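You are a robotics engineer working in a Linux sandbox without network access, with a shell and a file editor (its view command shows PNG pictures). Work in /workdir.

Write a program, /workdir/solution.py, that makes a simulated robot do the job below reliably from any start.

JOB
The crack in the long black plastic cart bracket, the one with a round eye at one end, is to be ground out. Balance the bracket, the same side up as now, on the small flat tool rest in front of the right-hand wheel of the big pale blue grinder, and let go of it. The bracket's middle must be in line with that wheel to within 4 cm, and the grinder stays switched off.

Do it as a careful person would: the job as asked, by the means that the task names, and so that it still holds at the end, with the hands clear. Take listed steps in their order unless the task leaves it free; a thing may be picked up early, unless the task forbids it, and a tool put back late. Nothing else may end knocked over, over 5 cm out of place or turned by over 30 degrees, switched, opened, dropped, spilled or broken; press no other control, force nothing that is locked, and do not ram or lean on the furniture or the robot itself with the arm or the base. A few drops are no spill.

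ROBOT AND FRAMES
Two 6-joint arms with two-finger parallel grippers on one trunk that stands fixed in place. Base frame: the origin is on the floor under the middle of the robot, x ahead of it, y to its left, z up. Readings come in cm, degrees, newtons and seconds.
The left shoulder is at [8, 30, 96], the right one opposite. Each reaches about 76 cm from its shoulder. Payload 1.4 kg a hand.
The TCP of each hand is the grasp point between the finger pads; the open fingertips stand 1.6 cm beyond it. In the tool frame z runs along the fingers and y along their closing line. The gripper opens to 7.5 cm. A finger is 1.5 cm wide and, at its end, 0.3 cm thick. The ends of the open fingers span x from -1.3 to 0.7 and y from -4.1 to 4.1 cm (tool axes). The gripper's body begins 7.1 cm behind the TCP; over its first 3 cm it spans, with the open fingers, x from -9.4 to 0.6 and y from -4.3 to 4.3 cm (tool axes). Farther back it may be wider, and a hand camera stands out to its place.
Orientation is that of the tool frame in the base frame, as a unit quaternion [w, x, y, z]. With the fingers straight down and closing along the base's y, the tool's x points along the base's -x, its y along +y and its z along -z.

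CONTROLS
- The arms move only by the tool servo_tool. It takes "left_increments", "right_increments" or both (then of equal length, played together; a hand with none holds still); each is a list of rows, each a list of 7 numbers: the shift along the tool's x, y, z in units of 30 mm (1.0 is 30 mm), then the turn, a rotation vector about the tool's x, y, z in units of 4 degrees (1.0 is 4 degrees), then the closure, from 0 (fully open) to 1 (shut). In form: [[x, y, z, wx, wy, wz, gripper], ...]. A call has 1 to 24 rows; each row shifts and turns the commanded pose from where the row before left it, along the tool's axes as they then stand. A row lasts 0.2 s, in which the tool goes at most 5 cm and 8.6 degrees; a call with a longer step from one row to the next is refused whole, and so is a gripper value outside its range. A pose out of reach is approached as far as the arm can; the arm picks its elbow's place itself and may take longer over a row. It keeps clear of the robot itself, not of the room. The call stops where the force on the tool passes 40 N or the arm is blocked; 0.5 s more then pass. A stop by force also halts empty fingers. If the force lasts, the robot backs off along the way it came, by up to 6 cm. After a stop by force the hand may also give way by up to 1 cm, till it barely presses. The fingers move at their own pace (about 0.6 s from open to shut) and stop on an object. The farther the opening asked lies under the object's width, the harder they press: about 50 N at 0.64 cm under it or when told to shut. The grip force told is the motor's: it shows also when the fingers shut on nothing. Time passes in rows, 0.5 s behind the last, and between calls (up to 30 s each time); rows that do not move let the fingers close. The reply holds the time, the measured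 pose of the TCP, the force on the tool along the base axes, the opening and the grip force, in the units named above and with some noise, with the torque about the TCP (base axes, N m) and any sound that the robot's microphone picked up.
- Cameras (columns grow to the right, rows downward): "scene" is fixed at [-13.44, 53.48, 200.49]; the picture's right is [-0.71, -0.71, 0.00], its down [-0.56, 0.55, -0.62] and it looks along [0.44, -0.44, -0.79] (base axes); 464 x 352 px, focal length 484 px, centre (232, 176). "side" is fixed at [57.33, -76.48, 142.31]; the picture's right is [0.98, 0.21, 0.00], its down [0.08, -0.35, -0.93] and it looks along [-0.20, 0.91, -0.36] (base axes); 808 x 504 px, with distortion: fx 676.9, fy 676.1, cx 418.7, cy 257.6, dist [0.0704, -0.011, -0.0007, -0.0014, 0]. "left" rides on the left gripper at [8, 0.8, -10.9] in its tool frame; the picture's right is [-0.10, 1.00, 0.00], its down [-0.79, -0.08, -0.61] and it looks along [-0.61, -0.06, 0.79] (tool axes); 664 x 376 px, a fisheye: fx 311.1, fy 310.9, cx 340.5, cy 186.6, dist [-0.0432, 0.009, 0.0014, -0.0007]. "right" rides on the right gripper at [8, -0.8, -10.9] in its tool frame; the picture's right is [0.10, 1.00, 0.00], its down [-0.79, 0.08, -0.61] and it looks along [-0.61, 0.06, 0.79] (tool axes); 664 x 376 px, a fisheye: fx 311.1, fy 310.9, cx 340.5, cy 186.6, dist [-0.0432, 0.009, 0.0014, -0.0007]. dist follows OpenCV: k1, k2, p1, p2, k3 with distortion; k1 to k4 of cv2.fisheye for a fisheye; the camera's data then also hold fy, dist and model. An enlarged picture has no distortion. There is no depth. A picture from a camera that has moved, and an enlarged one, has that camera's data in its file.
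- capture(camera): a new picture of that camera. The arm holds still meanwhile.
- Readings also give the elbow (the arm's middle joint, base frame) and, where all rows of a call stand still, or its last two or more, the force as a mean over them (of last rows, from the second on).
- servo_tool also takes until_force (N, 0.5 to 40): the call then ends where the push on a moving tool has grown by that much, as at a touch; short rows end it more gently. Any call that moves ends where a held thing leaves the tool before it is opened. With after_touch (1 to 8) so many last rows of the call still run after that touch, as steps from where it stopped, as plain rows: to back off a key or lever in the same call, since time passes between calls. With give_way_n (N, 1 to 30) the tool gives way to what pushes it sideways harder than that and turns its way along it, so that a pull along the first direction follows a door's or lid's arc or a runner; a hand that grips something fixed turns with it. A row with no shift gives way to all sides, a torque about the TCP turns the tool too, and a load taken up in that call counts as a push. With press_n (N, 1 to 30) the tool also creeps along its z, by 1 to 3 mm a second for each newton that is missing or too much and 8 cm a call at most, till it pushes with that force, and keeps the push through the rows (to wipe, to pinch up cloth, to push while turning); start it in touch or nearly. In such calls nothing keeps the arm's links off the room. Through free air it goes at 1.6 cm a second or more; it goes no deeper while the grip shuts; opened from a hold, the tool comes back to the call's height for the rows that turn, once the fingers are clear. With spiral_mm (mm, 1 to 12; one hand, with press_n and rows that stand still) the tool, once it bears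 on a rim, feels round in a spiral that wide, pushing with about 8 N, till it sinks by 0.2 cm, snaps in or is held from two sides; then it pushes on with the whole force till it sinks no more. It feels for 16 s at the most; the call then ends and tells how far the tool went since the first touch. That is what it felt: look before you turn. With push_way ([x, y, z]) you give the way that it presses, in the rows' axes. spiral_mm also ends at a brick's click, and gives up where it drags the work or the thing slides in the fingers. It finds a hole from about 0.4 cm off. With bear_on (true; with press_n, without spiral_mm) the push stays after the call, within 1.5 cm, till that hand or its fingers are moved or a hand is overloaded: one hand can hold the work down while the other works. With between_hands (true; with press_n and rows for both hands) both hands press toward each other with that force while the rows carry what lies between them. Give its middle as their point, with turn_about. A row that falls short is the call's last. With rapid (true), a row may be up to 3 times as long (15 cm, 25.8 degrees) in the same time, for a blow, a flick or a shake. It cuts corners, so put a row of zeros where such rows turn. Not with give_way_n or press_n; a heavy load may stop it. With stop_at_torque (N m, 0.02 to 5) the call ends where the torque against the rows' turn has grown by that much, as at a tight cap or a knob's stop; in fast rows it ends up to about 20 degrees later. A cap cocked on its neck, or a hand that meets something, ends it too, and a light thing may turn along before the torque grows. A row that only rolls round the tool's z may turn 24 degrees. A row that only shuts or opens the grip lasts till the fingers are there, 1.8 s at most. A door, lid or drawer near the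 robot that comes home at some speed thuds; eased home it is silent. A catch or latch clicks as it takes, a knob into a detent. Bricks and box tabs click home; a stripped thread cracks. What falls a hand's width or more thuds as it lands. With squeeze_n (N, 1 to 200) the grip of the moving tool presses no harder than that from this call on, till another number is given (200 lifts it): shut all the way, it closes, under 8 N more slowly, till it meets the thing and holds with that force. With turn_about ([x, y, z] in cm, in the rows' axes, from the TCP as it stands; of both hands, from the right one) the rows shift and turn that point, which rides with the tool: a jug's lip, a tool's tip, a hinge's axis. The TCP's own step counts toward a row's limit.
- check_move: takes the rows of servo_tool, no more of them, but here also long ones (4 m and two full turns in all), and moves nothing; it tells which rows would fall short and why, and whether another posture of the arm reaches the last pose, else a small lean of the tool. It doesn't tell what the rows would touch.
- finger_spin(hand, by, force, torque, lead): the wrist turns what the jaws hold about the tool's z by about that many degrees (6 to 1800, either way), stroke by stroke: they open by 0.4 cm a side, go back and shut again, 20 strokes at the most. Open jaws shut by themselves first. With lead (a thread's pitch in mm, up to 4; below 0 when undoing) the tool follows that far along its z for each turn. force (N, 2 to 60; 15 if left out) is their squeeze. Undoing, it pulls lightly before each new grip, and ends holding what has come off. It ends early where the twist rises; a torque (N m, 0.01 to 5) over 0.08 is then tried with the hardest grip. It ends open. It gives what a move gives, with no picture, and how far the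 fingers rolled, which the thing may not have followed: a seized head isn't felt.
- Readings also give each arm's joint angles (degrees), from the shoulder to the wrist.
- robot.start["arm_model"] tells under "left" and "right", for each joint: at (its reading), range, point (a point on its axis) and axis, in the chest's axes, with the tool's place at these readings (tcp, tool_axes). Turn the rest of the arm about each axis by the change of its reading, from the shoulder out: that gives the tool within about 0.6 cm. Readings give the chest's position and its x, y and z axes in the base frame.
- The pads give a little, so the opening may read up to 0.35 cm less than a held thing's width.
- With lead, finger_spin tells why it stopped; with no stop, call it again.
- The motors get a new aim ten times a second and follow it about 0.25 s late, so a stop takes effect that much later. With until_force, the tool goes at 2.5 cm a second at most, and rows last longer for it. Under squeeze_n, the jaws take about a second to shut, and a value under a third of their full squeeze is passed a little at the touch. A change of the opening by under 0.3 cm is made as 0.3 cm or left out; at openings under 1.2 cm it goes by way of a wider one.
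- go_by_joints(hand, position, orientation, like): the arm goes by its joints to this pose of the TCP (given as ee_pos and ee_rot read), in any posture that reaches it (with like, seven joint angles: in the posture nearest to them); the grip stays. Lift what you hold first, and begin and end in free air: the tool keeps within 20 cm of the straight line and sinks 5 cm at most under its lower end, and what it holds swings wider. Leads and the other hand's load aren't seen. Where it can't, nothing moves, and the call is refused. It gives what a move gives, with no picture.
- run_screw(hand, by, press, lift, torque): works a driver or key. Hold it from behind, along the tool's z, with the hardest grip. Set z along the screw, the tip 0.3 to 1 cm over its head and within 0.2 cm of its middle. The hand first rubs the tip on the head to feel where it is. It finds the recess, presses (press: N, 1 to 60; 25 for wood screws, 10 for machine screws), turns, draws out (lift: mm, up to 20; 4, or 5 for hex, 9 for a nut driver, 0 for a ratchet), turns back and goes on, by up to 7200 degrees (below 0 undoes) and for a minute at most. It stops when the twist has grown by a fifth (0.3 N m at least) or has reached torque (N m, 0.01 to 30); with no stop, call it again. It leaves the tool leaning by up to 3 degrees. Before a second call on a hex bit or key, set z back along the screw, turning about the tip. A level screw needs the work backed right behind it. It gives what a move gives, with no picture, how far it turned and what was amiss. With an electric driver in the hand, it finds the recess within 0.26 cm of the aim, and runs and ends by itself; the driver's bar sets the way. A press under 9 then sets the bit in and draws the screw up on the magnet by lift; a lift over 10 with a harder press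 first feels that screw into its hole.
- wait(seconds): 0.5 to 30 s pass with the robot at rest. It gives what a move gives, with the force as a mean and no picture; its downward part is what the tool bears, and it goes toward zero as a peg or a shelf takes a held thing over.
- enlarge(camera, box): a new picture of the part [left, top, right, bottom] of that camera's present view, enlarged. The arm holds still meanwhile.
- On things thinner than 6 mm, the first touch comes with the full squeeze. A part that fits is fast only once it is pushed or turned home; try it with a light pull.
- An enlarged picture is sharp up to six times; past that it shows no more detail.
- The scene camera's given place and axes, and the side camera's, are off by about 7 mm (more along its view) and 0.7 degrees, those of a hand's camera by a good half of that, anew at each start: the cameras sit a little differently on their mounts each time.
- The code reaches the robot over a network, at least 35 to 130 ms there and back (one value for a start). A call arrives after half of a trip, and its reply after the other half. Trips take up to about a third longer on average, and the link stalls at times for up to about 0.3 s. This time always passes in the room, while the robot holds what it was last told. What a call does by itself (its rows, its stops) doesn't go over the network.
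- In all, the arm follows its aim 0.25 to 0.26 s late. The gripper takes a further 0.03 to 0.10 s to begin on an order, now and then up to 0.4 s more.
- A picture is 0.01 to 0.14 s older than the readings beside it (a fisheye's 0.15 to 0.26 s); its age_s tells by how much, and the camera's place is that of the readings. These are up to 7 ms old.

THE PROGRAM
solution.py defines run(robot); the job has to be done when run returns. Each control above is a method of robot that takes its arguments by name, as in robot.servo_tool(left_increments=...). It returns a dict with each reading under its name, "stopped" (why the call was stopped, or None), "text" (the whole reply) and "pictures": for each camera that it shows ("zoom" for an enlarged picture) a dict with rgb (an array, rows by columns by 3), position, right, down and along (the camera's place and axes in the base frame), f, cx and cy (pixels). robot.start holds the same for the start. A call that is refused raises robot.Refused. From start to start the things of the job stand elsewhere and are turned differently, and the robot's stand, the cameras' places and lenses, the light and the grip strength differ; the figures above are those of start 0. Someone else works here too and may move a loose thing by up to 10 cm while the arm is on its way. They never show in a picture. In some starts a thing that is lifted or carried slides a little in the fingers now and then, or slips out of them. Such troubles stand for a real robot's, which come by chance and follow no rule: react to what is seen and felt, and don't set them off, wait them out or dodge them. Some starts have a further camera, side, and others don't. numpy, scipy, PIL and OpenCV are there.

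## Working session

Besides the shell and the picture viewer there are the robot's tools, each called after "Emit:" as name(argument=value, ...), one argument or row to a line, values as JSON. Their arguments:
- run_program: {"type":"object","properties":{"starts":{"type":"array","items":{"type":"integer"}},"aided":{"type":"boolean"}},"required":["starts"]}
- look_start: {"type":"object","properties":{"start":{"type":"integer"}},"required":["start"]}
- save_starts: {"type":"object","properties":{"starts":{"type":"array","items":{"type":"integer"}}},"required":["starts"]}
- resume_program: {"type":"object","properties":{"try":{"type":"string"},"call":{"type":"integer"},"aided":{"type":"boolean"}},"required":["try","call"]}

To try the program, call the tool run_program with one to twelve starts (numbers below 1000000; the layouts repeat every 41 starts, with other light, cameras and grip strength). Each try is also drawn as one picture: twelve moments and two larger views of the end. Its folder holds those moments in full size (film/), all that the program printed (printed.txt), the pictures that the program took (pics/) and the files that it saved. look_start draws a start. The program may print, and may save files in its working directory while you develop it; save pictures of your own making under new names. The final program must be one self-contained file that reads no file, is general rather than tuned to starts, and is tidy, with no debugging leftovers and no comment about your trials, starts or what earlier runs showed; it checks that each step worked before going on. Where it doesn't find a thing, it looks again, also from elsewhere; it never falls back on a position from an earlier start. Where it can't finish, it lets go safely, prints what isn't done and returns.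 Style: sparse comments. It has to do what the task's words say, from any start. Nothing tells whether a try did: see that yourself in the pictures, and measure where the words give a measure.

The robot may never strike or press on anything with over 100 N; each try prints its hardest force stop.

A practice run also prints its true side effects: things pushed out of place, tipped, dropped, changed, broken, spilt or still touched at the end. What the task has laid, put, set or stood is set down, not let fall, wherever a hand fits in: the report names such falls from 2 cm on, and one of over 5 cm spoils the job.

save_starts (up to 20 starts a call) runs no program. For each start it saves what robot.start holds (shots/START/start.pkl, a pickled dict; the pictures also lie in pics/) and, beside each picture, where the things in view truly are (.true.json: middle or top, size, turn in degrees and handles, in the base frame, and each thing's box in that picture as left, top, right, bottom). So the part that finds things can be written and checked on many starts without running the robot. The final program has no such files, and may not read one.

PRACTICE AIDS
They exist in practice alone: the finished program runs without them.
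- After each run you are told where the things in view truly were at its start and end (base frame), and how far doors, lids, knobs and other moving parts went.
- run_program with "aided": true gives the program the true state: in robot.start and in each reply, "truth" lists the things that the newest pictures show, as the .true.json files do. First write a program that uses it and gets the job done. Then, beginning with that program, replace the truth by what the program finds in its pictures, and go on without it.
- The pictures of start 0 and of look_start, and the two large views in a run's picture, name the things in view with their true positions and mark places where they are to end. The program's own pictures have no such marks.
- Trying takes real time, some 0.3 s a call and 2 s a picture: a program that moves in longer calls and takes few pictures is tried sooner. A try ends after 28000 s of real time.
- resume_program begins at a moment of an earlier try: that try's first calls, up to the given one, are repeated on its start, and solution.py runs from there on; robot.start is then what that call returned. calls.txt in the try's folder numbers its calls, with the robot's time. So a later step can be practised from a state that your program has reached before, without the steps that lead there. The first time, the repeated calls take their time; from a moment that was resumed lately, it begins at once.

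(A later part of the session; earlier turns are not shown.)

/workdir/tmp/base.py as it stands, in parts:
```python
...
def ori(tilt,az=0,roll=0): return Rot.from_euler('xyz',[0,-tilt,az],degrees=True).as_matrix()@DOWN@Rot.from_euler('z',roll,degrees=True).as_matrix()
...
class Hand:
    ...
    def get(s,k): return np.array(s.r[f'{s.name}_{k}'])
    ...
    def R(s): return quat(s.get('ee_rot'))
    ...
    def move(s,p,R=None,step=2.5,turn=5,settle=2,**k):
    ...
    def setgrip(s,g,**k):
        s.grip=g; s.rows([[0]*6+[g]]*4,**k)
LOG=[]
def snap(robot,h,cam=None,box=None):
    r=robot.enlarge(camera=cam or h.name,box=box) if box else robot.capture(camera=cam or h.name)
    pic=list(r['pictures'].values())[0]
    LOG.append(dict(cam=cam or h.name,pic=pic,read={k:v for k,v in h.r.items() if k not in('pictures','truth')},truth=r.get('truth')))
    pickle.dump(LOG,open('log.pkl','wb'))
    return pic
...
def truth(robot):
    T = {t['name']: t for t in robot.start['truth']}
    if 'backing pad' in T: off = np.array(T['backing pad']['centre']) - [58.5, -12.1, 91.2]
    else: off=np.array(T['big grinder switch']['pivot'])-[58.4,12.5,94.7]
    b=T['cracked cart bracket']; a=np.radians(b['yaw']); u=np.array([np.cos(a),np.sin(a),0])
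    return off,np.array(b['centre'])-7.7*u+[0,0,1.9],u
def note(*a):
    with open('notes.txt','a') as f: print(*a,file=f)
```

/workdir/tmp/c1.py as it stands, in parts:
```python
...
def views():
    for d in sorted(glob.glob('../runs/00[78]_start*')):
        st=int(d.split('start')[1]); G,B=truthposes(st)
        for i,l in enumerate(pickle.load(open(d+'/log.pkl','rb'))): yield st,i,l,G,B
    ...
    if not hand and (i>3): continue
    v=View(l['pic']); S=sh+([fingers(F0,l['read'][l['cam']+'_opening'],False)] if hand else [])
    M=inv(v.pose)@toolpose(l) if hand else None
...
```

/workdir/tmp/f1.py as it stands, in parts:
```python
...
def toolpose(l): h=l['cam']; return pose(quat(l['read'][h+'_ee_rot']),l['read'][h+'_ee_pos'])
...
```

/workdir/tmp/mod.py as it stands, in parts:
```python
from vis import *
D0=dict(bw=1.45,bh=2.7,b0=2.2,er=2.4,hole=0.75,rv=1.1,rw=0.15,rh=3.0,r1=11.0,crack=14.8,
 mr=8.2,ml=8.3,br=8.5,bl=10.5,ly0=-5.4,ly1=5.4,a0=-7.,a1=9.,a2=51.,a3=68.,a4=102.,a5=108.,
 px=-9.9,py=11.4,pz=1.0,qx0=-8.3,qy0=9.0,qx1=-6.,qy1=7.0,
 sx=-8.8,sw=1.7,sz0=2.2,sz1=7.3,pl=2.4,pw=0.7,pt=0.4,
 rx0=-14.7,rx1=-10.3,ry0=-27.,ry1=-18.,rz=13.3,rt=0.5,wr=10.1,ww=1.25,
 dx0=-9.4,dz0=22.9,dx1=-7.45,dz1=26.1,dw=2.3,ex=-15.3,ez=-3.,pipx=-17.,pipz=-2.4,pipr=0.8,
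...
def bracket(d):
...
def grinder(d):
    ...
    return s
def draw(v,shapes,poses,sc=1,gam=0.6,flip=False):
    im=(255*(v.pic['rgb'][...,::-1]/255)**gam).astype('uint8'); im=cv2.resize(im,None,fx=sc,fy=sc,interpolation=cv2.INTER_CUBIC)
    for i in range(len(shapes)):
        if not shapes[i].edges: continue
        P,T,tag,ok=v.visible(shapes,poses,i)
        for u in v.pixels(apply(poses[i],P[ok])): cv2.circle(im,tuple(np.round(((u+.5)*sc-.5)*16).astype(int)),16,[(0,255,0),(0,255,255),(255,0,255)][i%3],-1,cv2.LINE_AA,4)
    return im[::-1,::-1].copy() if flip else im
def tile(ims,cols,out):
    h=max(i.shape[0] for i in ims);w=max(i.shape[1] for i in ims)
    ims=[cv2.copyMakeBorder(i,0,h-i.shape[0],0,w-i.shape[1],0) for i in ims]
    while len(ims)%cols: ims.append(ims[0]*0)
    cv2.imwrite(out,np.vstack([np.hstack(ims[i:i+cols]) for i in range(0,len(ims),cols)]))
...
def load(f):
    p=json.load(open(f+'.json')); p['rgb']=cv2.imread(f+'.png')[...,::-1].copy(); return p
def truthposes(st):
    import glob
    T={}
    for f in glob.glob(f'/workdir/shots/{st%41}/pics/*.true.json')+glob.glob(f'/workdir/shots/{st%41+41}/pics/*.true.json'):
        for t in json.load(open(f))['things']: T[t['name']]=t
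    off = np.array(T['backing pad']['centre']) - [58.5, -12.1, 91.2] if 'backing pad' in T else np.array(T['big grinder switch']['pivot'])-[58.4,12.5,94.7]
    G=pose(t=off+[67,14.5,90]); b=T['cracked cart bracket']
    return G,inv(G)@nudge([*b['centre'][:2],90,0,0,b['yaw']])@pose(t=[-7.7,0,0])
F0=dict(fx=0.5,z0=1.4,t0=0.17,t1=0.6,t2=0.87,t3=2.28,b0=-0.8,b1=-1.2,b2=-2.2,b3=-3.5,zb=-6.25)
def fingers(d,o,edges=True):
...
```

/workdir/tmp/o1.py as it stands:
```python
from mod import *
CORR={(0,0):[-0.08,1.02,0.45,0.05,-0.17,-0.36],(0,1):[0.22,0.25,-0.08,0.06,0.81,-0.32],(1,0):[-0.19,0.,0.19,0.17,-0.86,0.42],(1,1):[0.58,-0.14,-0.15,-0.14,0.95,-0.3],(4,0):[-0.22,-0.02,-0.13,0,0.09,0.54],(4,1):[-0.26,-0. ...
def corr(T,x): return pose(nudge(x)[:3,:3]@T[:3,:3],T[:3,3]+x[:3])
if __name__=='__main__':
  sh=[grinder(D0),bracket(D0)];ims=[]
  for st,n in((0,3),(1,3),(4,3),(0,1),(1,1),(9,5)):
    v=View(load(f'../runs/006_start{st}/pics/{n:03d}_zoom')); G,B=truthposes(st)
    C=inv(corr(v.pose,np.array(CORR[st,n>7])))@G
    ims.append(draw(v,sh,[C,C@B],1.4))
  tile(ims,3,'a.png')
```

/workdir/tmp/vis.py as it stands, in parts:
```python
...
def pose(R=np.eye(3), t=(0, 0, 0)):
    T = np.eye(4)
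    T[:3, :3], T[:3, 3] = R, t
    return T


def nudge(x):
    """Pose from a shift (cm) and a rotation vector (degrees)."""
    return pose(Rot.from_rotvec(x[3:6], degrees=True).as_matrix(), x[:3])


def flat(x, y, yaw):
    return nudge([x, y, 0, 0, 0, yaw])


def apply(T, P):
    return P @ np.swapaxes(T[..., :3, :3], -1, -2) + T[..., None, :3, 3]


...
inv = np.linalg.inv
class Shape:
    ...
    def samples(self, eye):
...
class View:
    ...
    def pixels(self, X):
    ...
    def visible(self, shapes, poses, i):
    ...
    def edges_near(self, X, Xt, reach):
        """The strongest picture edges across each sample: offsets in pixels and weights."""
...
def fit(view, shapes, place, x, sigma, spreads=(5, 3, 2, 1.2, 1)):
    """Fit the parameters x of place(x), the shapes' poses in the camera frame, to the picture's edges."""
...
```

```bash
cd /workdir/tmp; cat > c2.py <<'E'
from c1 import *
import sys,os
data=[]; prev={(o['st'],o['i']):o for o in pickle.load(open('c1.pkl','rb'))}
for st,i,l,G,B in views():
    if (st,i) not in prev: continue
    hand=l['cam'] in('left','right'); v=View(l['pic'])
    med=np.median([o['x'] for (s,j),o in prev.items() if s==st and (j>3 or st in(0,4))==hand],0)
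    data.append(dict(st=st,i=i,v=v,G=G,B=B,hand=hand,x=med,x1=prev[st,i]['x'],occ=[fingers(F0,l['read'][l['cam']+'_opening'],False)] if hand else [],M=[inv(v.pose)@toolpose(l)] if hand else [],sig=np.array([1,1,1,3,3,3.]) if hand else np.full(6,.5)))
from o1 import CORR
for st in (0,1,4,9):
    G,B=truthposes(st)
    for n in (1,2,3,4,5,8,9):
        x=np.array(CORR[st,n>7],float); data.append(dict(st=st,i=100+n,v=View(load(f'../runs/006_start{st}/pics/{n:03d}_zoom')),G=G,B=B,hand=False,x=x,x1=x,occ=[],M=[],sig=np.full(6,.5)))
D=dict(D0); D.update(pickle.load(open('D.pkl','rb')) if os.path.exists('D.pkl') else {})
keys=[k for k in D if k not in('b0','r1','crack','br','bl','er')]
BC={d['st']:np.zeros(3) for d in data}
def placer(d,bc): return lambda x:(lambda C:[C,C@d['B']@pose(t=[7.7,0,0])@flat(*bc)@pose(t=[-7.7,0,0])]+d['M'])(inv(corr(d['v'].pose,x))@d['G'])
for rnd,spread in enumerate((5,4,3,3,2,2,1.5,1.2,1,1)):
    sh=[grinder(D),bracket(D)]
    pert=[[grinder({**D,k:D[k]+.01}),bracket({**D,k:D[k]+.01})] for k in keys]
    sts=list(BC); n=len(keys)+3*len(sts); H=np.zeros((n,n)); b=np.zeros(n); stat={}
    for d in data:
        v=d['v']; S=sh+d['occ']; place=placer(d,BC[d['st']])
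        c=[fit(v,S,place,x0,d['sig'],(6,3,2,1.2)) for x0 in ([d['x'],d['x1']] if rnd in(0,3) else [d['x']])]
        d['x'],d['q']=max(c,key=lambda c:3*c[1][0]+c[1][1])
        P=place(d['x']); seen=[v.visible(S,P,i) for i in (0,1)]
        pts=lambda P,sm=None,a=0:np.vstack([apply(P[i],((seen[i][0] if sm is None else sm[i].samples(inv(P[i])[:3,3])[0])+a*seen[i][1])[seen[i][3]]) for i in(0,1)])
        Xc=pts(P); uv,nm,where,stg=v.edges_near(Xc,pts(P,a=.05),int(2.5*spread+1))
        ac=lambda Xc:((v.pixels(Xc)-uv)*nm).sum(1)/.01
        Jx=np.stack([ac(pts(place(d['x']+.01*e))) for e in np.eye(6)],1)
        Jd=np.zeros((len(Xc),n)); Jd[:,:len(keys)]=np.stack([ac(pts(P,sm)) for sm in pert],1)
        j=len(keys)+3*sts.index(d['st']); Jd[:,j:j+3]=np.stack([ac(pts(placer(d,BC[d['st']]+.01*e)(d['x']))) for e in np.eye(3)],1)
        w=stg*np.exp(-.5*(where/spread)**2); w/=w.sum(1,keepdims=True)+.15; W=w.sum(1); r=(w*where).sum(1)
        Hxx=Jx.T@(Jx*W[:,None])+np.diag(d['sig']**-2)*4; Hxd=Jx.T@(Jd*W[:,None]); bx=Jx.T@r-4*d['x']/d['sig']**2
        H+=Jd.T@(Jd*W[:,None])-Hxd.T@np.linalg.solve(Hxx,Hxd); b+=Jd.T@r-Hxd.T@np.linalg.solve(Hxx,bx)
        tags=np.concatenate([s[2][s[3]] for s in seen])
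        for t in set(tags): stat.setdefault((t,d['hand']),[]).append((W[tags==t].mean(),(tags==t).sum()))
    pr=np.r_[[.05 if k[0]=='a' else 5 for k in keys],np.tile([4/.03**2,4/.03**2,4/.3**2],len(sts))]
    b[len(keys):]-=pr[len(keys):]*np.concatenate([BC[s] for s in sts])
    dx=np.linalg.solve(H+np.diag(pr),b)*1.5
    for k,e in zip(keys,dx): D[k]+=e
    for j,s in enumerate(sts): BC[s]+=dx[len(keys)+3*j:][:3]/1.5
    print(rnd,np.mean([d['q'][:2] for d in data],0),flush=True)
pickle.dump(D,open('D.pkl','wb')); pickle.dump([(d['st'],d['i'],d['x'],d['q']) for d in data],open('X.pkl','wb'))
print(' '.join('%s=%.2f'%(k,D[k]) for k in keys))
print(' '.join('%s:%s'%(t,'/'.join('%.2f'%np.average(*np.array(stat[t,h]).T[:1],weights=np.array(stat[t,h])[:,1]) if (t,h) in stat else '-' for h in(False,True))) for t in sorted({t for t,h in stat})))
ims=[]
for d in data:
    if (d['st'],d['i']) in((15,10),(3,10),(8,6),(1,108),(15,0),(7,2)): ims.append(draw(d['v'],sh+d['occ'],placer(d,BC[d['st']])(d['x']),664/d['v'].w,flip=d['hand'])[-500:])
tile(ims,3,'a.png')
E
rm -f D.pkl; time python3 c2.py
```

```text
0 [0.66 0.51]
1 [0.68 0.52]
2 [0.7  0.52]
3 [0.72 0.53]
4 [0.72 0.52]
5 [0.73 0.52]
6 [0.73 0.53]
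7 [0.73 0.53]
8 [0.73 0.53]
9 [0.73 0.53]
bw=1.48 bh=2.85 hole=0.74 rv=1.38 rw=0.01 rh=3.11 mr=8.21 ml=9.41 ly0=-5.41 ly1=5.78 a0=-7.77 a1=8.61 a2=51.15 a3=64.23 a4=93.73 a5=99.29 px=-9.70 py=10.92 pz=0.78 qx0=-7.95 qy0=9.02 qx1=-6.32 qy1=7.31 sx=-8.58 sw=1.93 sz0=2.21 sz1=7.02 pl=2.42 pw=0.82 pt=0.31 rx0=-14.78 rx1=-10.28 ry0=-27.07 ry1=-18.00 rz=13.26 rt=0.00 wr=10.00 ww=1.14 dx0=-9.42 dz0=23.02 dx1=-7.47 dz1=26.16 dw=2.48 ex=-15.71 ez=-3.57 pipx=-17.22 pipz=-2.17 pipr=0.66 lx0=-14.56 lx1=-10.10 ly=18.05 lyy=27.58 lz=12.92
bar0:0.66/0.81 bar1:0.75/0.72 bench0:0.72/0.28 bench1:0.73/0.77 defl:0.82/0.76 end:0.73/0.66 eye:0.76/0.74 eyebot:0.78/0.76 eyetop:0.74/0.65 hole:0.81/0.68 label0:0.78/0.75 label1:0.85/0.76 label2:0.86/0.72 label3:0.68/0.63 label4:0.87/0.84 label5:0.87/- labelside:0.83/0.75 lrest:0.73/0.65 motor:0.76/0.76 paddle:0.80/0.79 ped:0.66/0.69 ped0:0.71/0.45 pipe:0.60/0.46 plate0:0.74/0.81 plate0s:0.65/0.78 plate1:0.76/0.76 rest:0.83/0.74 rib:0.81/0.72 seam:0.51/0.45 sw:0.75/0.74 wheel:0.79/0.75
real	1m14.003s
user	2m21.328s
sys	0m0.343s
```

View /workdir/tmp/a.png

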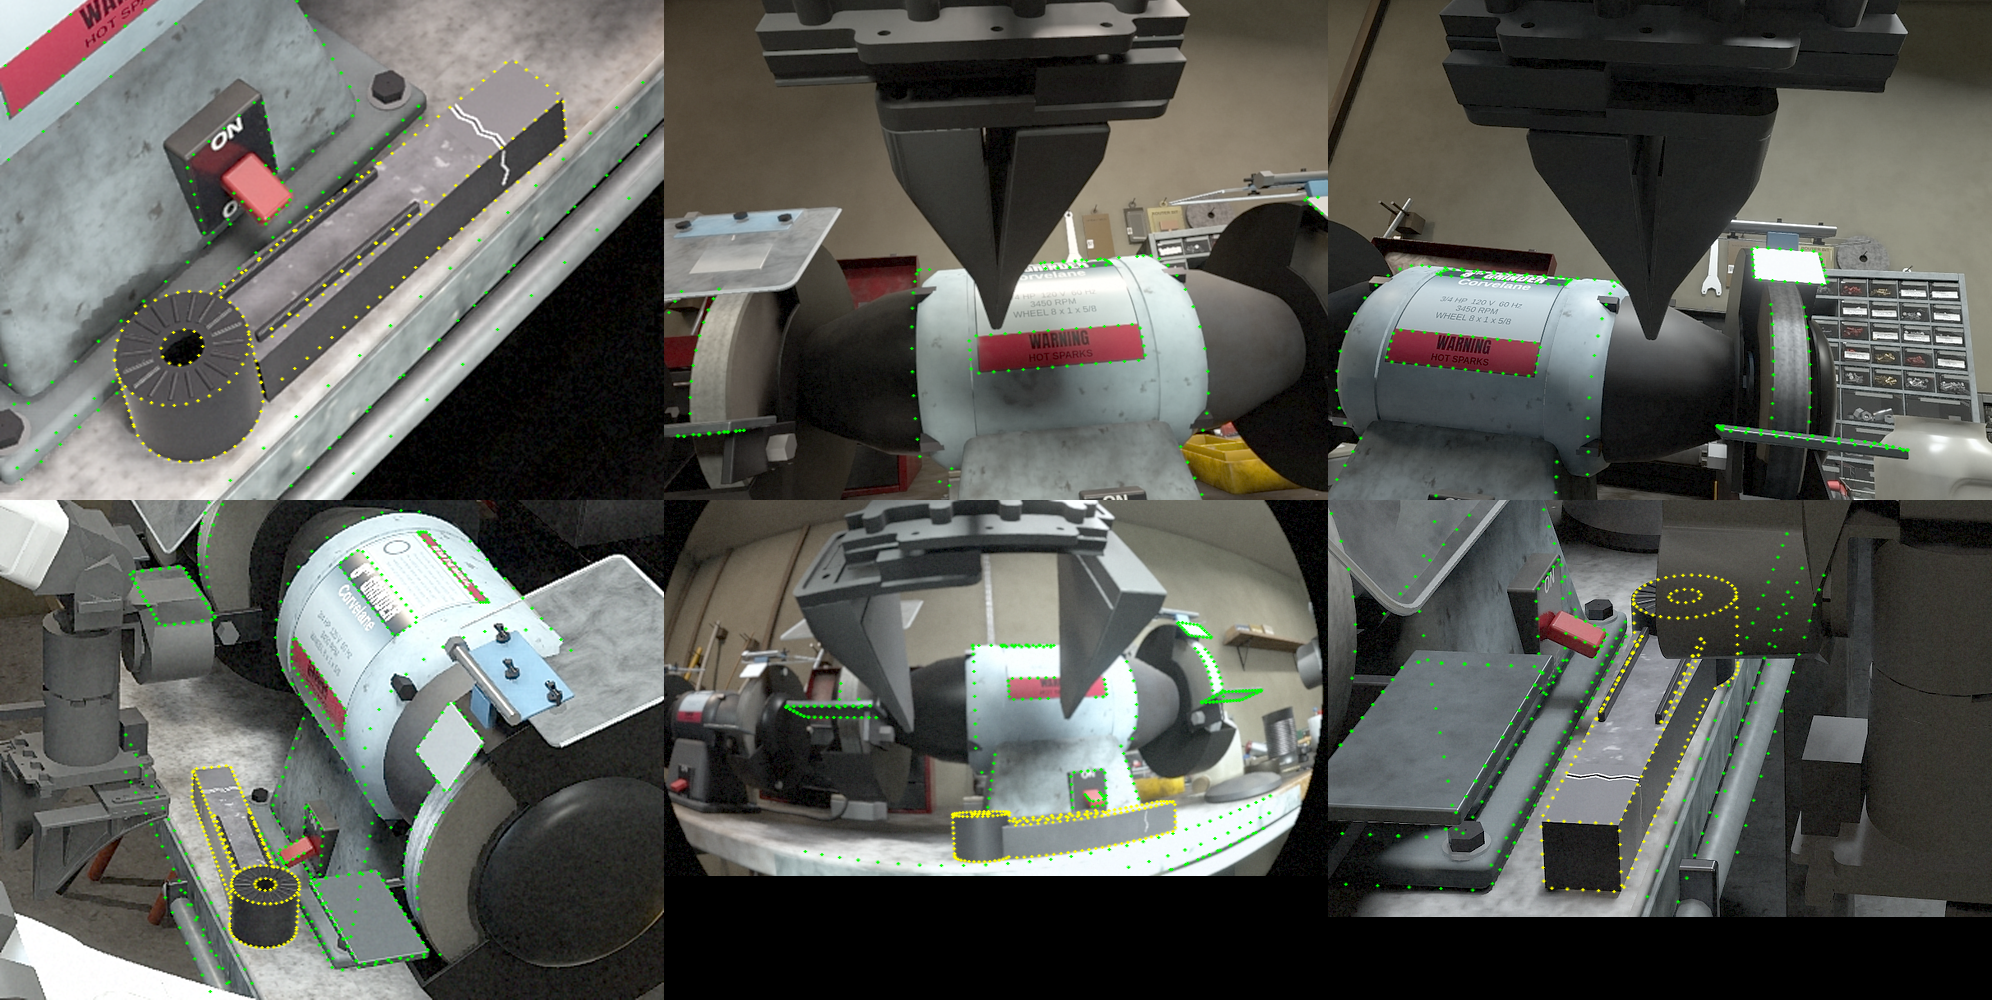

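```bash
cd /workdir/tmp; cat > c3.py <<'E'
from c1 import *
data=[]
for st,i,l,G,B in views():
    if st in(0,4) or i not in (10,12,14): continue
    v=View(l['pic']); data.append(dict(st=st,v=v,o=l['read'][l['cam']+'_opening'],M=inv(v.pose)@toolpose(l)))
F=dict(F0); keys=[k for k in F if k not in('zb',)]; sts=sorted({d['st'] for d in data}); XS={s:np.zeros(6) for s in sts}; sig=np.array([.25,.25,.25,.3,.3,.3])
def model(d,F,x):
    P,T,tag=fingers(F,d['o']).samples(np.zeros(3)); M=nudge(x)@d['M']; return apply(M,P),apply(M,P+.05*T),tag
for spread in (8,8,6,6,4,4,3,3,2,2,1.5,1.5,1,1,1,1):
    n=len(keys)+6*len(sts); H=np.zeros((n,n)); b=np.zeros(n); st_={}
    for d in data:
        x=XS[d['st']]; A,At,tag=model(d,F,x); uv,nm,where,stg=d['v'].edges_near(A,At,int(2.5*spread+1))
        ac=lambda F,x:((d['v'].pixels(model(d,F,x)[0])-uv)*nm).sum(1)/.01
        J=np.zeros((len(A),n)); J[:,:len(keys)]=np.stack([ac({**F,k:F[k]+.01},x) for k in keys],1); j=len(keys)+6*sts.index(d['st']); J[:,j:j+6]=np.stack([ac(F,x+.01*e) for e in np.eye(6)],1)
        w=stg*np.exp(-.5*(where/spread)**2); w/=w.sum(1,keepdims=True)+.15; W=w.sum(1); r=(w*where).sum(1)
        H+=J.T@(J*W[:,None])/spread**2; b+=J.T@r/spread**2
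        for t in set(tag): st_.setdefault(t,[]).append((W[tag==t].mean(),np.sqrt((w*where**2)[tag==t].sum()/W[tag==t].sum())))
    pr=np.r_[np.full(len(keys),4.),np.tile(sig**-2,len(sts))]; b-=pr*np.r_[[F[k]-F0[k] for k in keys],np.concatenate([XS[s] for s in sts])]
    dx=np.linalg.solve(H+np.diag(pr),b)
    for k,e in zip(keys,dx): F[k]+=e
    for j,s in enumerate(sts): XS[s]+=dx[len(keys)+6*j:][:6]
print(' '.join('%s=%.2f'%(k,F[k]) for k in keys),{str(t):np.mean(v,0) for t,v in st_.items()}); pickle.dump(F,open('F.pkl','wb'))
ims=[]
for d in data:
    x,q=fit(d['v'],[fingers(F,d['o'])],lambda x:[nudge(x)@d['M']],np.zeros(6),sig,(12,8,5,3,2,1.2,1))
    print(d['st'],d['o'],XS[d['st']],q,'tcp diff',(inv(nudge(XS[d['st']])@d['M'])@nudge(x)@d['M'])[:3,3],'cam',inv(nudge(XS[d['st']])@d['M'])[:3,3],inv(d['M'])[:3,3])
    if d['o']>7: ims.append(draw(d['v'],[fingers(F,d['o'])],[nudge(x)@d['M']],1.4)[170:520])
tile(ims,2,'a.png')
E
python3 c3.py
```

```text
fx=0.77 z0=1.23 t0=0.16 t1=0.56 t2=0.80 t3=2.25 b0=-0.66 b1=-1.63 b2=-2.75 b3=-3.65 {'tip': array([0.83, 0.53]), 'out': array([0.82, 0.62]), 'back': array([0.75, 0.66])}
15 0.0 [-0.23  0.22  0.14  0.08  0.19 -0.12] [0.86] tcp diff [ 0.1   0.   -0.12] cam [  8.26   0.81 -11.01] [  8.02   0.56 -11.04]
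15 4.82 [-0.23  0.22  0.14  0.08  0.19 -0.12] [0.81] tcp diff [ 0.08  0.04 -0.16] cam [  8.22   0.86 -11.03] [  7.98   0.6  -11.06]
15 7.5 [-0.23  0.22  0.14  0.08  0.19 -0.12] [0.81] tcp diff [-0.03  0.    0.02] cam [  8.22   0.89 -11.02] [  7.99   0.63 -11.05]
3 0.0 [ 0.21 -0.17 -0.35 -0.31  0.09  0.06] [0.86] tcp diff [-0.13  0.01  0.2 ] cam [  7.52  -0.89 -10.81] [  7.88  -0.71 -10.99]
3 4.78 [ 0.21 -0.17 -0.35 -0.31  0.09  0.06] [0.82] tcp diff [-0.01  0.02  0.02] cam [  7.53  -0.91 -10.79] [  7.9   -0.73 -10.96]
3 7.49 [ 0.21 -0.17 -0.35 -0.31  0.09  0.06] [0.82] tcp diff [-0.02 -0.01  0.1 ] cam [  7.58  -0.94 -10.81] [  7.94  -0.76 -10.98]
7 0.0 [-0.14  0.31 -0.36 -0.3   0.28 -0.2 ] [0.86] tcp diff [-0.16  0.01  0.26] cam [  7.95  -0.63 -10.56] [  7.91  -0.76 -11.04]
7 4.77 [-0.14  0.31 -0.36 -0.3   0.28 -0.2 ] [0.83] tcp diff [ 0.06  0.   -0.1 ] cam [  7.94  -0.63 -10.57] [  7.9   -0.76 -11.04]
7 7.48 [-0.14  0.31 -0.36 -0.3   0.28 -0.2 ] [0.83] tcp diff [-0.03  0.01  0.06] cam [  7.95  -0.63 -10.56] [  7.91  -0.76 -11.03]
8 0.0 [-0.14 -0.06  0.47 -0.33 -0.06  0.07] [0.86] tcp diff [ 0.14  0.02 -0.21] cam [  8.15   0.78 -11.25] [  7.93   0.62 -10.85]
8 4.78 [-0.14 -0.06  0.47 -0.33 -0.06  0.07] [0.77] tcp diff [ 0.09  0.02 -0.17] cam [  8.15   0.77 -11.26] [  7.93   0.61 -10.86]
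8 7.48 [-0.14 -0.06  0.47 -0.33 -0.06  0.07] [0.82] tcp diff [-0.02  0.    0.02] cam [  8.13   0.81 -11.27] [  7.9    0.65 -10.86]
```

View /workdir/tmp/a.png

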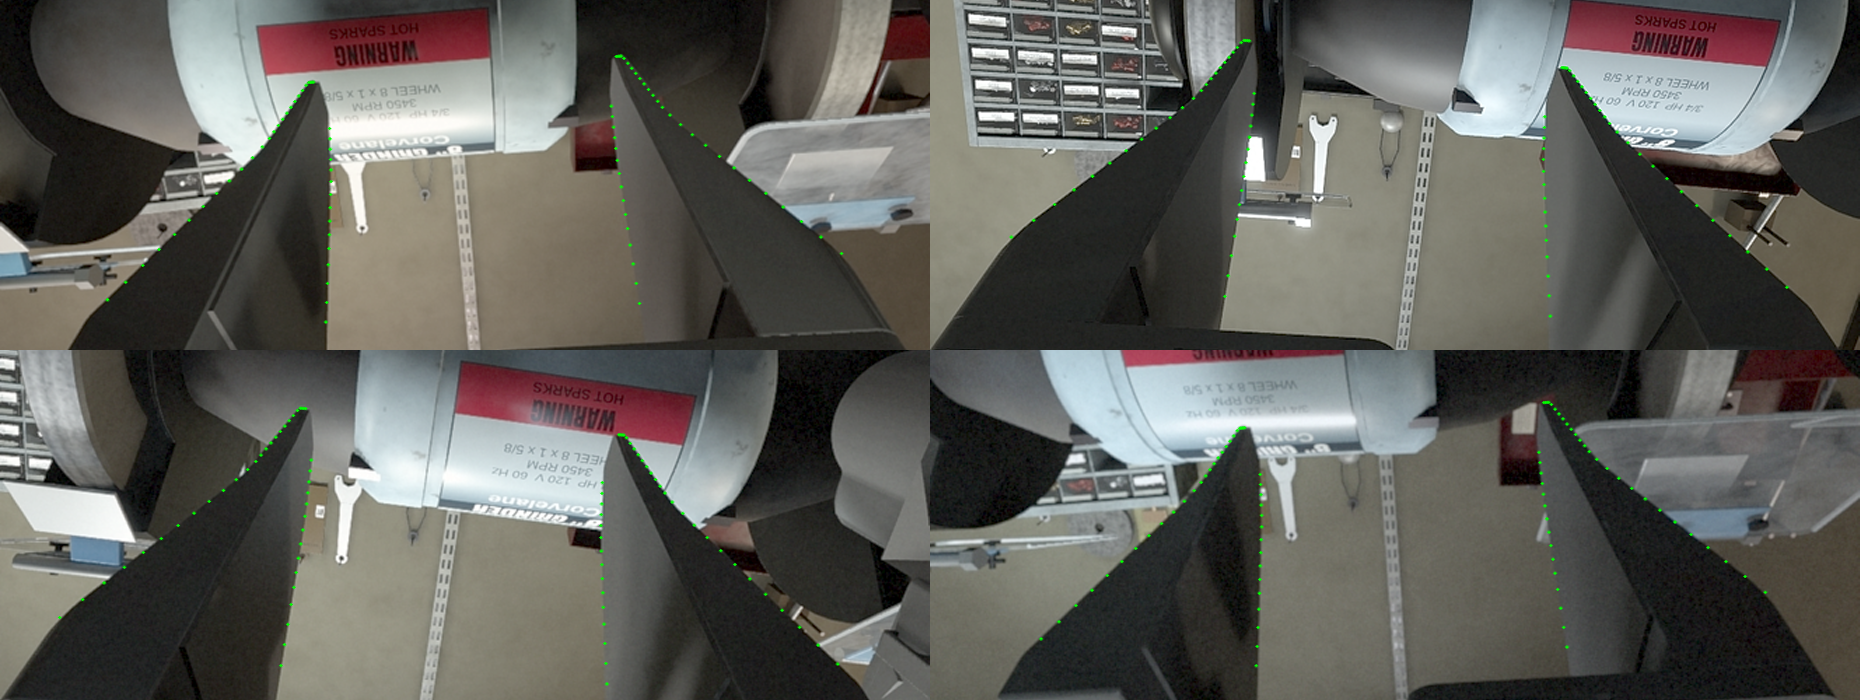

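```bash
cd /workdir/tmp; python3 - <<'E'
import pickle
D=pickle.load(open('D.pkl','rb')); F=pickle.load(open('F.pkl','rb'))
D.update(rt=0.45,rz=13.3,lz=13.3,rv=1.1,rw=0.15,rh=3.15,bh=2.82)
s=open('mod.py').read().replace('from vis import *','')
s=s[:s.index('def draw')]+s[s.index('F0=dict'):]
open('modx.py','w').write(s+'\nD=%r\nF=%r\n'%({k:round(float(v),2) for k,v in D.items()},{k:round(float(v),2) for k,v in F.items()}))
E
cat > exp.py <<'E'
def corr(T,x): return pose(nudge(x)[:3,:3]@T[:3,:3],T[:3,3]+x[:3])
GR,BR=grinder(D),bracket(D)
class Eye:
    def __init__(s,robot,h,G,B):
        s.robot,s.h,s.G,s.B,s.x,s.M=robot,h,G,B,np.zeros(6),None
    def calib(s):
        v=View(snap(s.robot,s.h,box=[160,110,520,376])); M=inv(v.pose)@pose(s.h.R,s.h.p)
        x,q=fit(v,[fingers(F,float(s.h.get('opening')))],lambda x:[nudge(x)@M],np.zeros(6),[.25]*3+[.3]*3,(12,8,5,3,2,1.2,1))
        s.M=nudge(x)@M; note('calib',x,q)
    def look(s,n=1,free=False):
        v=View(snap(s.robot,s.h)); S=[GR,BR,fingers(F,float(s.h.get('opening')),False)]
        def place(x):
            C=inv(corr(v.pose,s.x+x[:6]))@s.G
            return [C,s.M@s.H@nudge(x[6:]) if free else C@s.B@flat(*x[6:]),s.M]
        sig=np.array([.5,.5,.5,1.5,1.5,1.5]+([.3,.3,.3,3,3,3] if free else [.1,.1,.5])); rng=np.random.default_rng(0)
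        c=[fit(v,S,place,rng.normal(size=len(sig))*sig*(k>0),sig,(8,5,3,2,1.2,1) if k else (4,3,2,1.2,1)) for k in range(n)]
        x,q=max(c,key=lambda c:2*c[1][0]+c[1][1]); P=place(x); s.x=s.x+x[:6]
        if not free: s.B=s.B@flat(*x[6:])
        s.T=inv(P[0])@s.M; s.H=inv(s.M)@P[1]; LOG[-1]['P']=P; pickle.dump(LOG,open('log.pkl','wb'))
        tip=apply(inv(s.H),np.array([[.75,0,1.35]]))[0]; Bg=s.T@s.H
        note('look',len(LOG)-1,s.x,q[:2],'tip in bracket',tip,'bracket',Bg[:3,3],Rot.from_matrix(Bg[:3,:3]).as_euler('xyz',degrees=True),'open',s.h.get('opening'),s.h.get('finger_force'))
    def go(s,T,**k):
        h=s.h; h.move(h.p+T[:3,3]-s.T[:3,3],T[:3,:3]@s.T[:3,:3].T@h.R,**k)
def run(robot):
    off,eye,u=truth(robot)
    h=Hand(robot,'left' if u[1]<0 else 'right'); sg=1 if h.name=='left' else -1
    G=pose(t=off+[67,14.5,90]); yaw=np.degrees(np.arctan2(u[1],u[0])); B=inv(G)@nudge([eye[0],eye[1],90,0,0,yaw])
    e=Eye(robot,h,G,B); tilt=68
    h.move([27,sg*30,100],ori(20))
    h.move([38+off[0],eye[1],105],ori(55)); e.calib(); e.look(12)
    def at(v,w):
        az=np.degrees(np.arctan2(e.B[1,0],e.B[0,0]))+90*sg; R=ori(tilt,az)
        return pose(R,apply(e.B,np.array([[0,sg*v,w]]))[0]-R@[.75,0,1.35])
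    e.go(at(-7,7)); e.look(6)
    h.setgrip(0.15)
    e.go(at(-2,5)); e.look(3)
    e.go(at(.7,4.3),step=1); e.look(2)
    e.go(at(.7,3.6),step=.5); e.look()
    for i in range(6):
        T=at(.7,3); T[2,3]=e.T[2,3]-0.25; e.go(T); e.look()
    h.setgrip(1); e.look(free=True)
    h.move(h.p+[-.5,0,1.5],step=.5); e.look(3,True)
    h.move(h.p+[0,0,2],step=.5); e.look(3,True)
    h.r=robot.wait(seconds=10); e.look(3,True)
    h.move(h.p+[0,0,-3],step=.5); e.look(3,True)
E
cat base.py vis.py modx.py exp.py > ../solution.py
```

```text
(no output)
```

Emit:
run_program(
  starts=[8,4],
  aided=true,
)

```text
start 8: the program ran to its end; ended at 42 s after 35 calls; force stops 0; side effects: bracket is still touched; picture: runs/009_start8/film.png
truly, at the start (base frame, cm): cracked cart bracket middle [54.2, 16.1, 91.9], turned -94.0 degrees; drill bit middle [54.8, -28.1, 90.2], turned 6.0 degrees; drill bit middle [55.0, -28.7, 90.2], turned 6.0 degrees; drill bit middle [55.1, -29.4, 90.2], turned 6.0 degrees; drill bit middle [55.2, -30.0, 90.2], turned 6.0 degrees; drill bit middle [55.3, -30.7, 90.2], turned 6.0 degrees; drill bit middle [55.4, -31.4, 90.2], turned 6.0 degrees; drill bit middle [55.6, -32.0, 90.2], turned 6.0 degrees; plastic offcut middle [61.0, -31.9, 90.2], turned -122.0 degrees; thread die middle [59.4, -43.5, 90.4], turned -90.0 degrees; backing pad middle [58.5, -12.1, 91.2], turned -90.0 degrees; hex nut middle [66.1, -30.2, 90.9], turned 17.0 degrees; shallow tin middle [67.0, -29.4, 91.5], turned -90.0 degrees; tap wrench middle [63.7, -43.8, 91.9], turned -60.0 degrees; big grinder switch middle [57.3, 12.5, 94.2], turned to -25.0 degrees (shut -25.0, open 25.0); brass cap middle [72.4, -23.9, 90.4], turned -90.0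 degrees
truly, at the end (base frame, cm): cracked cart bracket middle [54.2, 16.1, 91.9], turned -94.0 degrees; big grinder switch middle [57.3, 12.5, 94.2], turned to -25.0 degrees (shut -25.0, open 25.0); drill bit middle [54.8, -28.1, 90.2], turned 6.0 degrees; drill bit middle [55.0, -28.7, 90.2], turned 6.0 degrees; drill bit middle [55.1, -29.4, 90.2], turned 6.0 degrees; drill bit middle [55.2, -30.0, 90.2], turned 6.0 degrees; drill bit middle [55.3, -30.7, 90.2], turned 6.0 degrees; drill bit middle [55.4, -31.4, 90.2], turned 6.0 degrees; drill bit middle [55.6, -32.0, 90.2], turned 6.0 degrees; fine grinding wheel middle [67.0, 37.0, 106.2], turned to 0.0 degrees (shut 0.0, open 360.0); plastic offcut middle [61.0, -31.9, 90.2], turned -122.0 degrees; big grinder left eye shield middle [56.3, 37.0, 114.5], turned to -48.0 degrees (shut -48.0, open 160.0); thread die middle [59.4, -43.5, 90.4], turned -90.0 degrees; backing pad middle [58.5, -12.1, 91.2], turned -90.0 degrees; hex nut middle [66.1, -30.2, 90.9], turned 17.0 degrees; shallow tin middle [67.0, -29.4, 91.5], turned -90.0 degrees
truly, parts that move: big grinder switch turns from -25 (shut) to 25 (open) degrees: -25 at the start, -25 to -25 on the way, -25 at the end; big grinder left eye shield turns from -48 (shut) to 160 (open) degrees: -48 at the start, -48 to -48 on the way, -48 at the end; fine grinding wheel turns from 0 (shut) to 360 (open) degrees: 0 at the start, 0 to 0 on the way, 0 at the end

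start 4: the program ran to its end; ended at 44 s after 35 calls; force stops 0; side effects: bracket is still touched; picture: runs/009_start4/film.png
truly, at the start (base frame, cm): cracked cart bracket middle [58.8, 12.6, 91.9], turned 92.0 degrees; drill bit middle [59.8, -28.1, 90.2], turned 6.0 degrees; drill bit middle [60.0, -28.7, 90.2], turned 6.0 degrees; drill bit middle [60.1, -29.4, 90.2], turned 6.0 degrees; drill bit middle [60.2, -30.0, 90.2], turned 6.0 degrees; drill bit middle [60.3, -30.7, 90.2], turned 6.0 degrees; drill bit middle [60.4, -31.4, 90.2], turned 6.0 degrees; drill bit middle [60.6, -32.0, 90.2], turned 6.0 degrees; plastic offcut middle [66.0, -31.9, 90.2], turned -122.0 degrees; thread die middle [64.4, -43.5, 90.4], turned -90.0 degrees; big grinder switch middle [62.3, 12.5, 94.2], turned to -25.0 degrees (shut -25.0, open 25.0); backing pad middle [63.5, -12.1, 91.2], turned -90.0 degrees; hex nut middle [71.1, -30.2, 90.9], turned 17.0 degrees; tap wrench middle [68.7, -43.8, 91.9], turned -60.0 degrees; shallow tin middle [72.0, -29.4, 91.5], turned -90.0 degrees; big grinder left eye shield middle [61.3, 37.0, 114.5], turned to -48.0 degrees (shut -48.0, open 160.0)
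truly, at the end (base frame, cm): cracked cart bracket middle [58.9, 12.4, 91.9], turned 91.0 degrees; big grinder switch middle [62.3, 12.5, 94.2], turned to -25.0 degrees (shut -25.0, open 25.0); backing pad middle [63.5, -12.1, 91.2], turned -90.0 degrees; coarse grinding wheel middle [72.0, -8.0, 106.2], turned to 0.0 degrees (shut 0.0, open 360.0); gusset plate middle [75.5, -14.0, 90.1], turned -50.0 degrees; big grinder right eye shield middle [71.1, -8.0, 119.9], turned to 160.0 degrees (shut -48.0, open 160.0); solder spool middle [80.2, -18.7, 91.5], turned -55.0 degrees; big grinder cord middle [88.0, 18.9, 92.1]; drill bit middle [59.8, -28.1, 90.2], turned 6.0 degrees; drill bit middle [60.0, -28.7, 90.2], turned 6.0 degrees; drill bit middle [60.1, -29.4, 90.2], turned 6.0 degrees; brass cap middle [77.4, -23.9, 90.4], turned -90.0 degrees; big grinder left eye shield middle [61.3, 37.0, 114.5], turned to -48.0 degrees (shut -48.0, open 160.0); drill bit middle [60.2, -30.0, 90.2], turned 6.0 degrees; drill bit middle [60.3, -30.7, 90.2], turned 6.0 degrees; drill bit middle [60.4, -31.4, 90.2], turned 6.0 degrees
truly, parts that move: big grinder switch turns from -25 (shut) to 25 (open) degrees: -25 at the start, -25 to -25 on the way, -25 at the end; big grinder left eye shield turns from -48 (shut) to 160 (open) degrees: -48 at the start, -48 to -48 on the way, -48 at the end; fine grinding wheel turns from 0 (shut) to 360 (open) degrees: 0 at the start, 0 to 0 on the way, 0 at the end; small grinding wheel turns from 0 (shut) to 360 (open) degrees: 0 at the start, 0 to 0 on the way, 0 at the end; small grinder switch turns from -25 (shut) to 25 (open) degrees: -25 at the start, -25 to -25 on the way, -25 at the end; coarse grinding wheel turns from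 0 (shut) to 360 (open) degrees: 0 at the start, 0 to 0 on the way, 0 at the end; big grinder right eye shield turns from -48 (shut) to 160 (open) degrees: 160 at the start, 160 to 160 on the way, 160 at the end
```

```bash
cd /workdir; for s in 8 4; do sed -e 's/ q \[.*//' -e 's/  */ /g' runs/009_start$s/notes.txt | tail -n 27 | awk '/^look/{sub(/\[[^]]*\] \[/,"[")}1' | cut -c1-170; done; cd tmp; cat > show.py <<'E'
import sys,pickle
from vis import *
exec(open('modx.py').read()); from mod import draw,tile
ims=[]
for a in sys.argv[2:]:
    d,ii=a.split(':'); L=pickle.load(open(f'../runs/{d}/log.pkl','rb'))
    for i in map(int,ii.split(',')):
        l=L[i]; v=View(l['pic']); im=draw(v,[grinder(D),bracket(D),fingers(F,l['read'][l['cam']+'_opening'],False)],l['P'],1.5,flip=True) if 'P' in l else draw(v,[],[],1.5,flip=True)
        ims.append(im[150:500,170:830])
tile(ims,int(sys.argv[1]),'a.png')
E
python3 show.py 3 009_start8:11,12,13 009_start4:11,12,13
```

```text
look 2 [0.63 0.7 ] tip in bracket [ 0.21 -6.95 7.38] bracket [-12.21 9.27 0. ] [ 0. 0. -93.67] open 7.5 0.0
left to [52.44 24.14 95.2 ] err [-0.29 0.17 -0.34] [0.16 0.75 0.23] F [-2.9 0. 0.5]
look 3 [0.61 0.64] tip in bracket [-0.2 -2.37 4.63] bracket [-12.02 9.17 0. ] [ 0. 0. -93.78] open 6.4 0.1
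left to [55.18 23.92 94.51] err [ 0.04 -0.08 -0.05] [ 0.21 0.01 -0.09] F [-4. 0.3 0.1]
look 4 [0.6 0.66] tip in bracket [0.08 0.67 4.23] bracket [-11.98 9.17 0. ] [ 0. 0. -94.05] open 6.4 0.1
left to [55.26 23.92 93.83] err [ 0.28 -0.05 0.48] [-0.07 -0.48 0.12] F [-1.4 -0.1 2.1]
look 5 [0.61 0.64] tip in bracket [0.04 0.97 4.11] bracket [-11.95 9.15 0. ] [ 0. 0. -94.27] open 6.4 0.2
left to [55.28 23.94 94.06] err [ 0.17 -0.03 0.04] [-0.08 -0.45 -0.08] F [ 0.4 -1.2 1.3]
look 6 [0.6 0.7] tip in bracket [-0.03 0.85 3.92] bracket [-11.94 9.18 0. ] [ 0. 0. -94.42] open 6.4 0.0
left to [55.31 23.9 93.85] err [-0.03 0.04 0.03] [-0.09 -0.25 0.07] F [0.4 0.3 1.8]
look 7 [0.59 0.72] tip in bracket [-0.05 0.7 3.68] bracket [-11.96 9.27 0. ] [ 0. 0. -94.45] open 6.4 0.1
left to [55.28 23.9 93.63] err [-0.02 0.01 0.16] [-0.03 -0.16 -0.17] F [-0.2 -0.5 2.1]
look 8 [0.6 0.69] tip in bracket [0.01 0.68 3.62] bracket [-11.97 9.24 0. ] [ 0. 0. -94.46] open 6.4 0.1
left to [55.28 23.92 93.54] err [-0.07 -0.01 -0.05] [-0.05 0.29 -0.2 ] F [-0.2 0.2 2.5]
look 9 [0.58 0.71] tip in bracket [-0. 0.63 3.31] bracket [-11.93 9.3 0. ] [ 0. 0. -94.41] open 6.4 0.1
left to [55.29 23.9 93.24] err [-0.02 -0.05 0.24] [-0.06 -0.33 0.02] F [-3.1 0.8 1.6]
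look 10 [0.58 0.72] tip in bracket [-0.07 0.7 3.3 ] bracket [-11.93 9.24 0. ] [ 0. 0. -94.38] open 6.4 0.0
left to [55.27 23.78 93.23] err [ 0.22 -0.03 0.21] [-0.27 -0.92 0.09] F [-1.3 0.7 2.9]
look 11 [0.59 0.73] tip in bracket [-0.06 0.96 3.28] bracket [-11.91 9.22 0. ] [ 0. 0. -94.32] open 6.4 0.0
look 12 [0.64 0.66] tip in bracket [-0.05 1.12 3.76] bracket [-11.99 9.16 -0.15] [ -0.39 -0.3 -94.55] open 0.0 45.1
left to [55.32 23.7 95.4 ] err [-0.15 0.16 -1.4 ] [0.3 1.64 0.05] F [ 0.3 0.4 -2.1]
look 13 [0.65 0.63] tip in bracket [-0.11 0.45 3.86] bracket [-12.13 9.15 -0.25] [ -2.13 -0.29 -94.08] open 0.0 45.3
left to [55.17 23.86 96. ] err [-0.47 0.08 -0.84] [ 0.26 1.65 -0.1 ] F [ 0.4 1.4 -2.7]
look 14 [0.64 0.55] tip in bracket [-0.23 0.79 4.7 ] bracket [-12.67 8.97 -0.18] [ 2.04 0.25 -90.87] open 0.0 45.8
look 15 [0.64 0.69] tip in bracket [-0.14 0.05 4.9 ] bracket [-11.81 9. -0.25] [ 3.01 -0.09 -93.87] open 0.0 45.4
left to [54.74 23.88 92.27] err [ 0.36 -0.04 1.7 ] [-0.37 -1.8 0.04] F [0.1 0.5 2.3]
look 16 [0.62 0.38] tip in bracket [ 0.06 -0.11 4.05] bracket [-10.79 8.72 -0.49] [ 6.94 -2.34 -96.53] open 0.0 45.5
look 2 [0.62 0.72] tip in bracket [1.09 7.27 7.03] bracket [-12.7 -9.54 0. ] [ 0. 0. 91.5] open 7.51 0.1
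right to [56.17 5.08 96.92] err [-0.13 -0.18 -0.32] [-0.26 -0.3 -0.58] F [-4. -3.7 0.3]
look 3 [0.59 0.7 ] tip in bracket [-0.12 2. 4.51] bracket [-12.83 -9.61 0. ] [-0. 0. 91.69] open 6.41 0.0
right to [58.74 5.08 96.39] err [-0.08 0.06 -0.07] [-0.22 0.1 -0.05] F [-4.4 -3.9 -1.2]
look 4 [0.6 0.66] tip in bracket [ 0.03 -0.7 4.14] bracket [-12.97 -9.67 0. ] [-0. 0. 91.95] open 6.41 0.1
right to [58.64 5.11 95.77] err [0.14 0.08 0.33] [0.19 0.21 0.2 ] F [-0.4 0. 1.9]
look 5 [0.57 0.7 ] tip in bracket [ 0.12 -0.87 3.93] bracket [-12.99 -9.7 0. ] [ 0. 0. 91.94] open 6.41 0.1
right to [58.61 5.07 95.85] err [ 0.04 -0.01 -0.31] [-0.1 0.33 0.19] F [0.6 0.9 1.8]
look 6 [0.6 0.72] tip in bracket [-0.04 -0.66 3.34] bracket [-13. -9.74 0. ] [ 0. 0. 92.21] open 6.41 0.2
right to [58.67 5.1 95.29] err [0.08 0.06 0.14] [ 0.35 -0.25 0.07] F [0.9 0.9 1.6]
look 7 [0.63 0.72] tip in bracket [ 0.05 -0.79 3.23] bracket [-12.97 -9.74 0. ] [ 0. 0. 92.29] open 6.41 0.2
right to [58.67 5.11 95.18] err [0.11 0.1 0.22] [ 0.71 -0.61 0.07] F [1.6 2.9 2. ]
look 8 [0.64 0.73] tip in bracket [ 0.09 -0.85 3.2 ] bracket [-12.96 -9.73 0. ] [ 0. 0. 92.25] open 6.41 0.0
right to [58.65 5.12 95.15] err [0.09 0.09 0.24] [ 0.56 -0.63 -0.1 ] F [-1.4 -0.8 0.7]
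look 9 [0.63 0.74] tip in bracket [ 0.08 -0.85 3.21] bracket [-12.97 -9.74 0. ] [ 0. 0. 92.26] open 6.41 0.0
right to [58.6 5.13 95.14] err [0.11 0.03 0.27] [ 0.29 -0.43 -0.16] F [-2.6 -2.1 0.2]
look 10 [0.63 0.72] tip in bracket [-0.02 -0.81 3.23] bracket [-12.96 -9.74 -0. ] [ 0. 0. 92.31] open 6.41 0.0
right to [58.61 5.18 95.16] err [ 0.06 -0.05 0.26] [-0.04 -0.44 -0.38] F [-3. -1.4 1.1]
look 11 [0.63 0.73] tip in bracket [-0.12 -0.82 3.25] bracket [-12.98 -9.75 0. ] [-0. 0. 92.26] open 6.41 0.1
look 12 [0.66 0.5 ] tip in bracket [ 0.15 -1. 3.4 ] bracket [-12.75 -9.86 0.23] [-2.46 1.31 91.81] open 0.0 39.6
right to [58.33 5.21 97.35] err [ 0.14 -0.16 -1.4 ] [-0.72 0.81 0.21] F [ 1.9 2. -0.1]
look 13 [0.63 0.64] tip in bracket [-0.12 -0.53 3.67] bracket [-12.55 -9.72 -0.05] [-2.18 0.06 91.91] open 0.0 39.0
right to [58.47 5.05 97.95] err [-0.52 -0.49 -1.77] [-2.36 2.5 -0.06] F [-1.4 -2.2 -2.4]
look 14 [0.65 0.68] tip in bracket [-0.64 0. 3.83] bracket [-12.59 -9.65 -0.13] [-2.81 -0.14 91.14] open 0.0 39.3
look 15 [0.65 0.62] tip in bracket [-0.61 0.27 4. ] bracket [-12.34 -9.67 -0.05] [-2.6 0.23 92.14] open 0.0 39.2
right to [57.96 4.63 93.34] err [0.33 0.29 2.51] [ 2.01 -2.35 -0.04] F [-2.9 -3.2 2.1]
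look 16 [0.63 0.62] tip in bracket [-0.21 -0.24 3.65] bracket [-12.42 -9.69 -0.01] [-2.77 0.1 92.3 ] open 0.0 39.1
```

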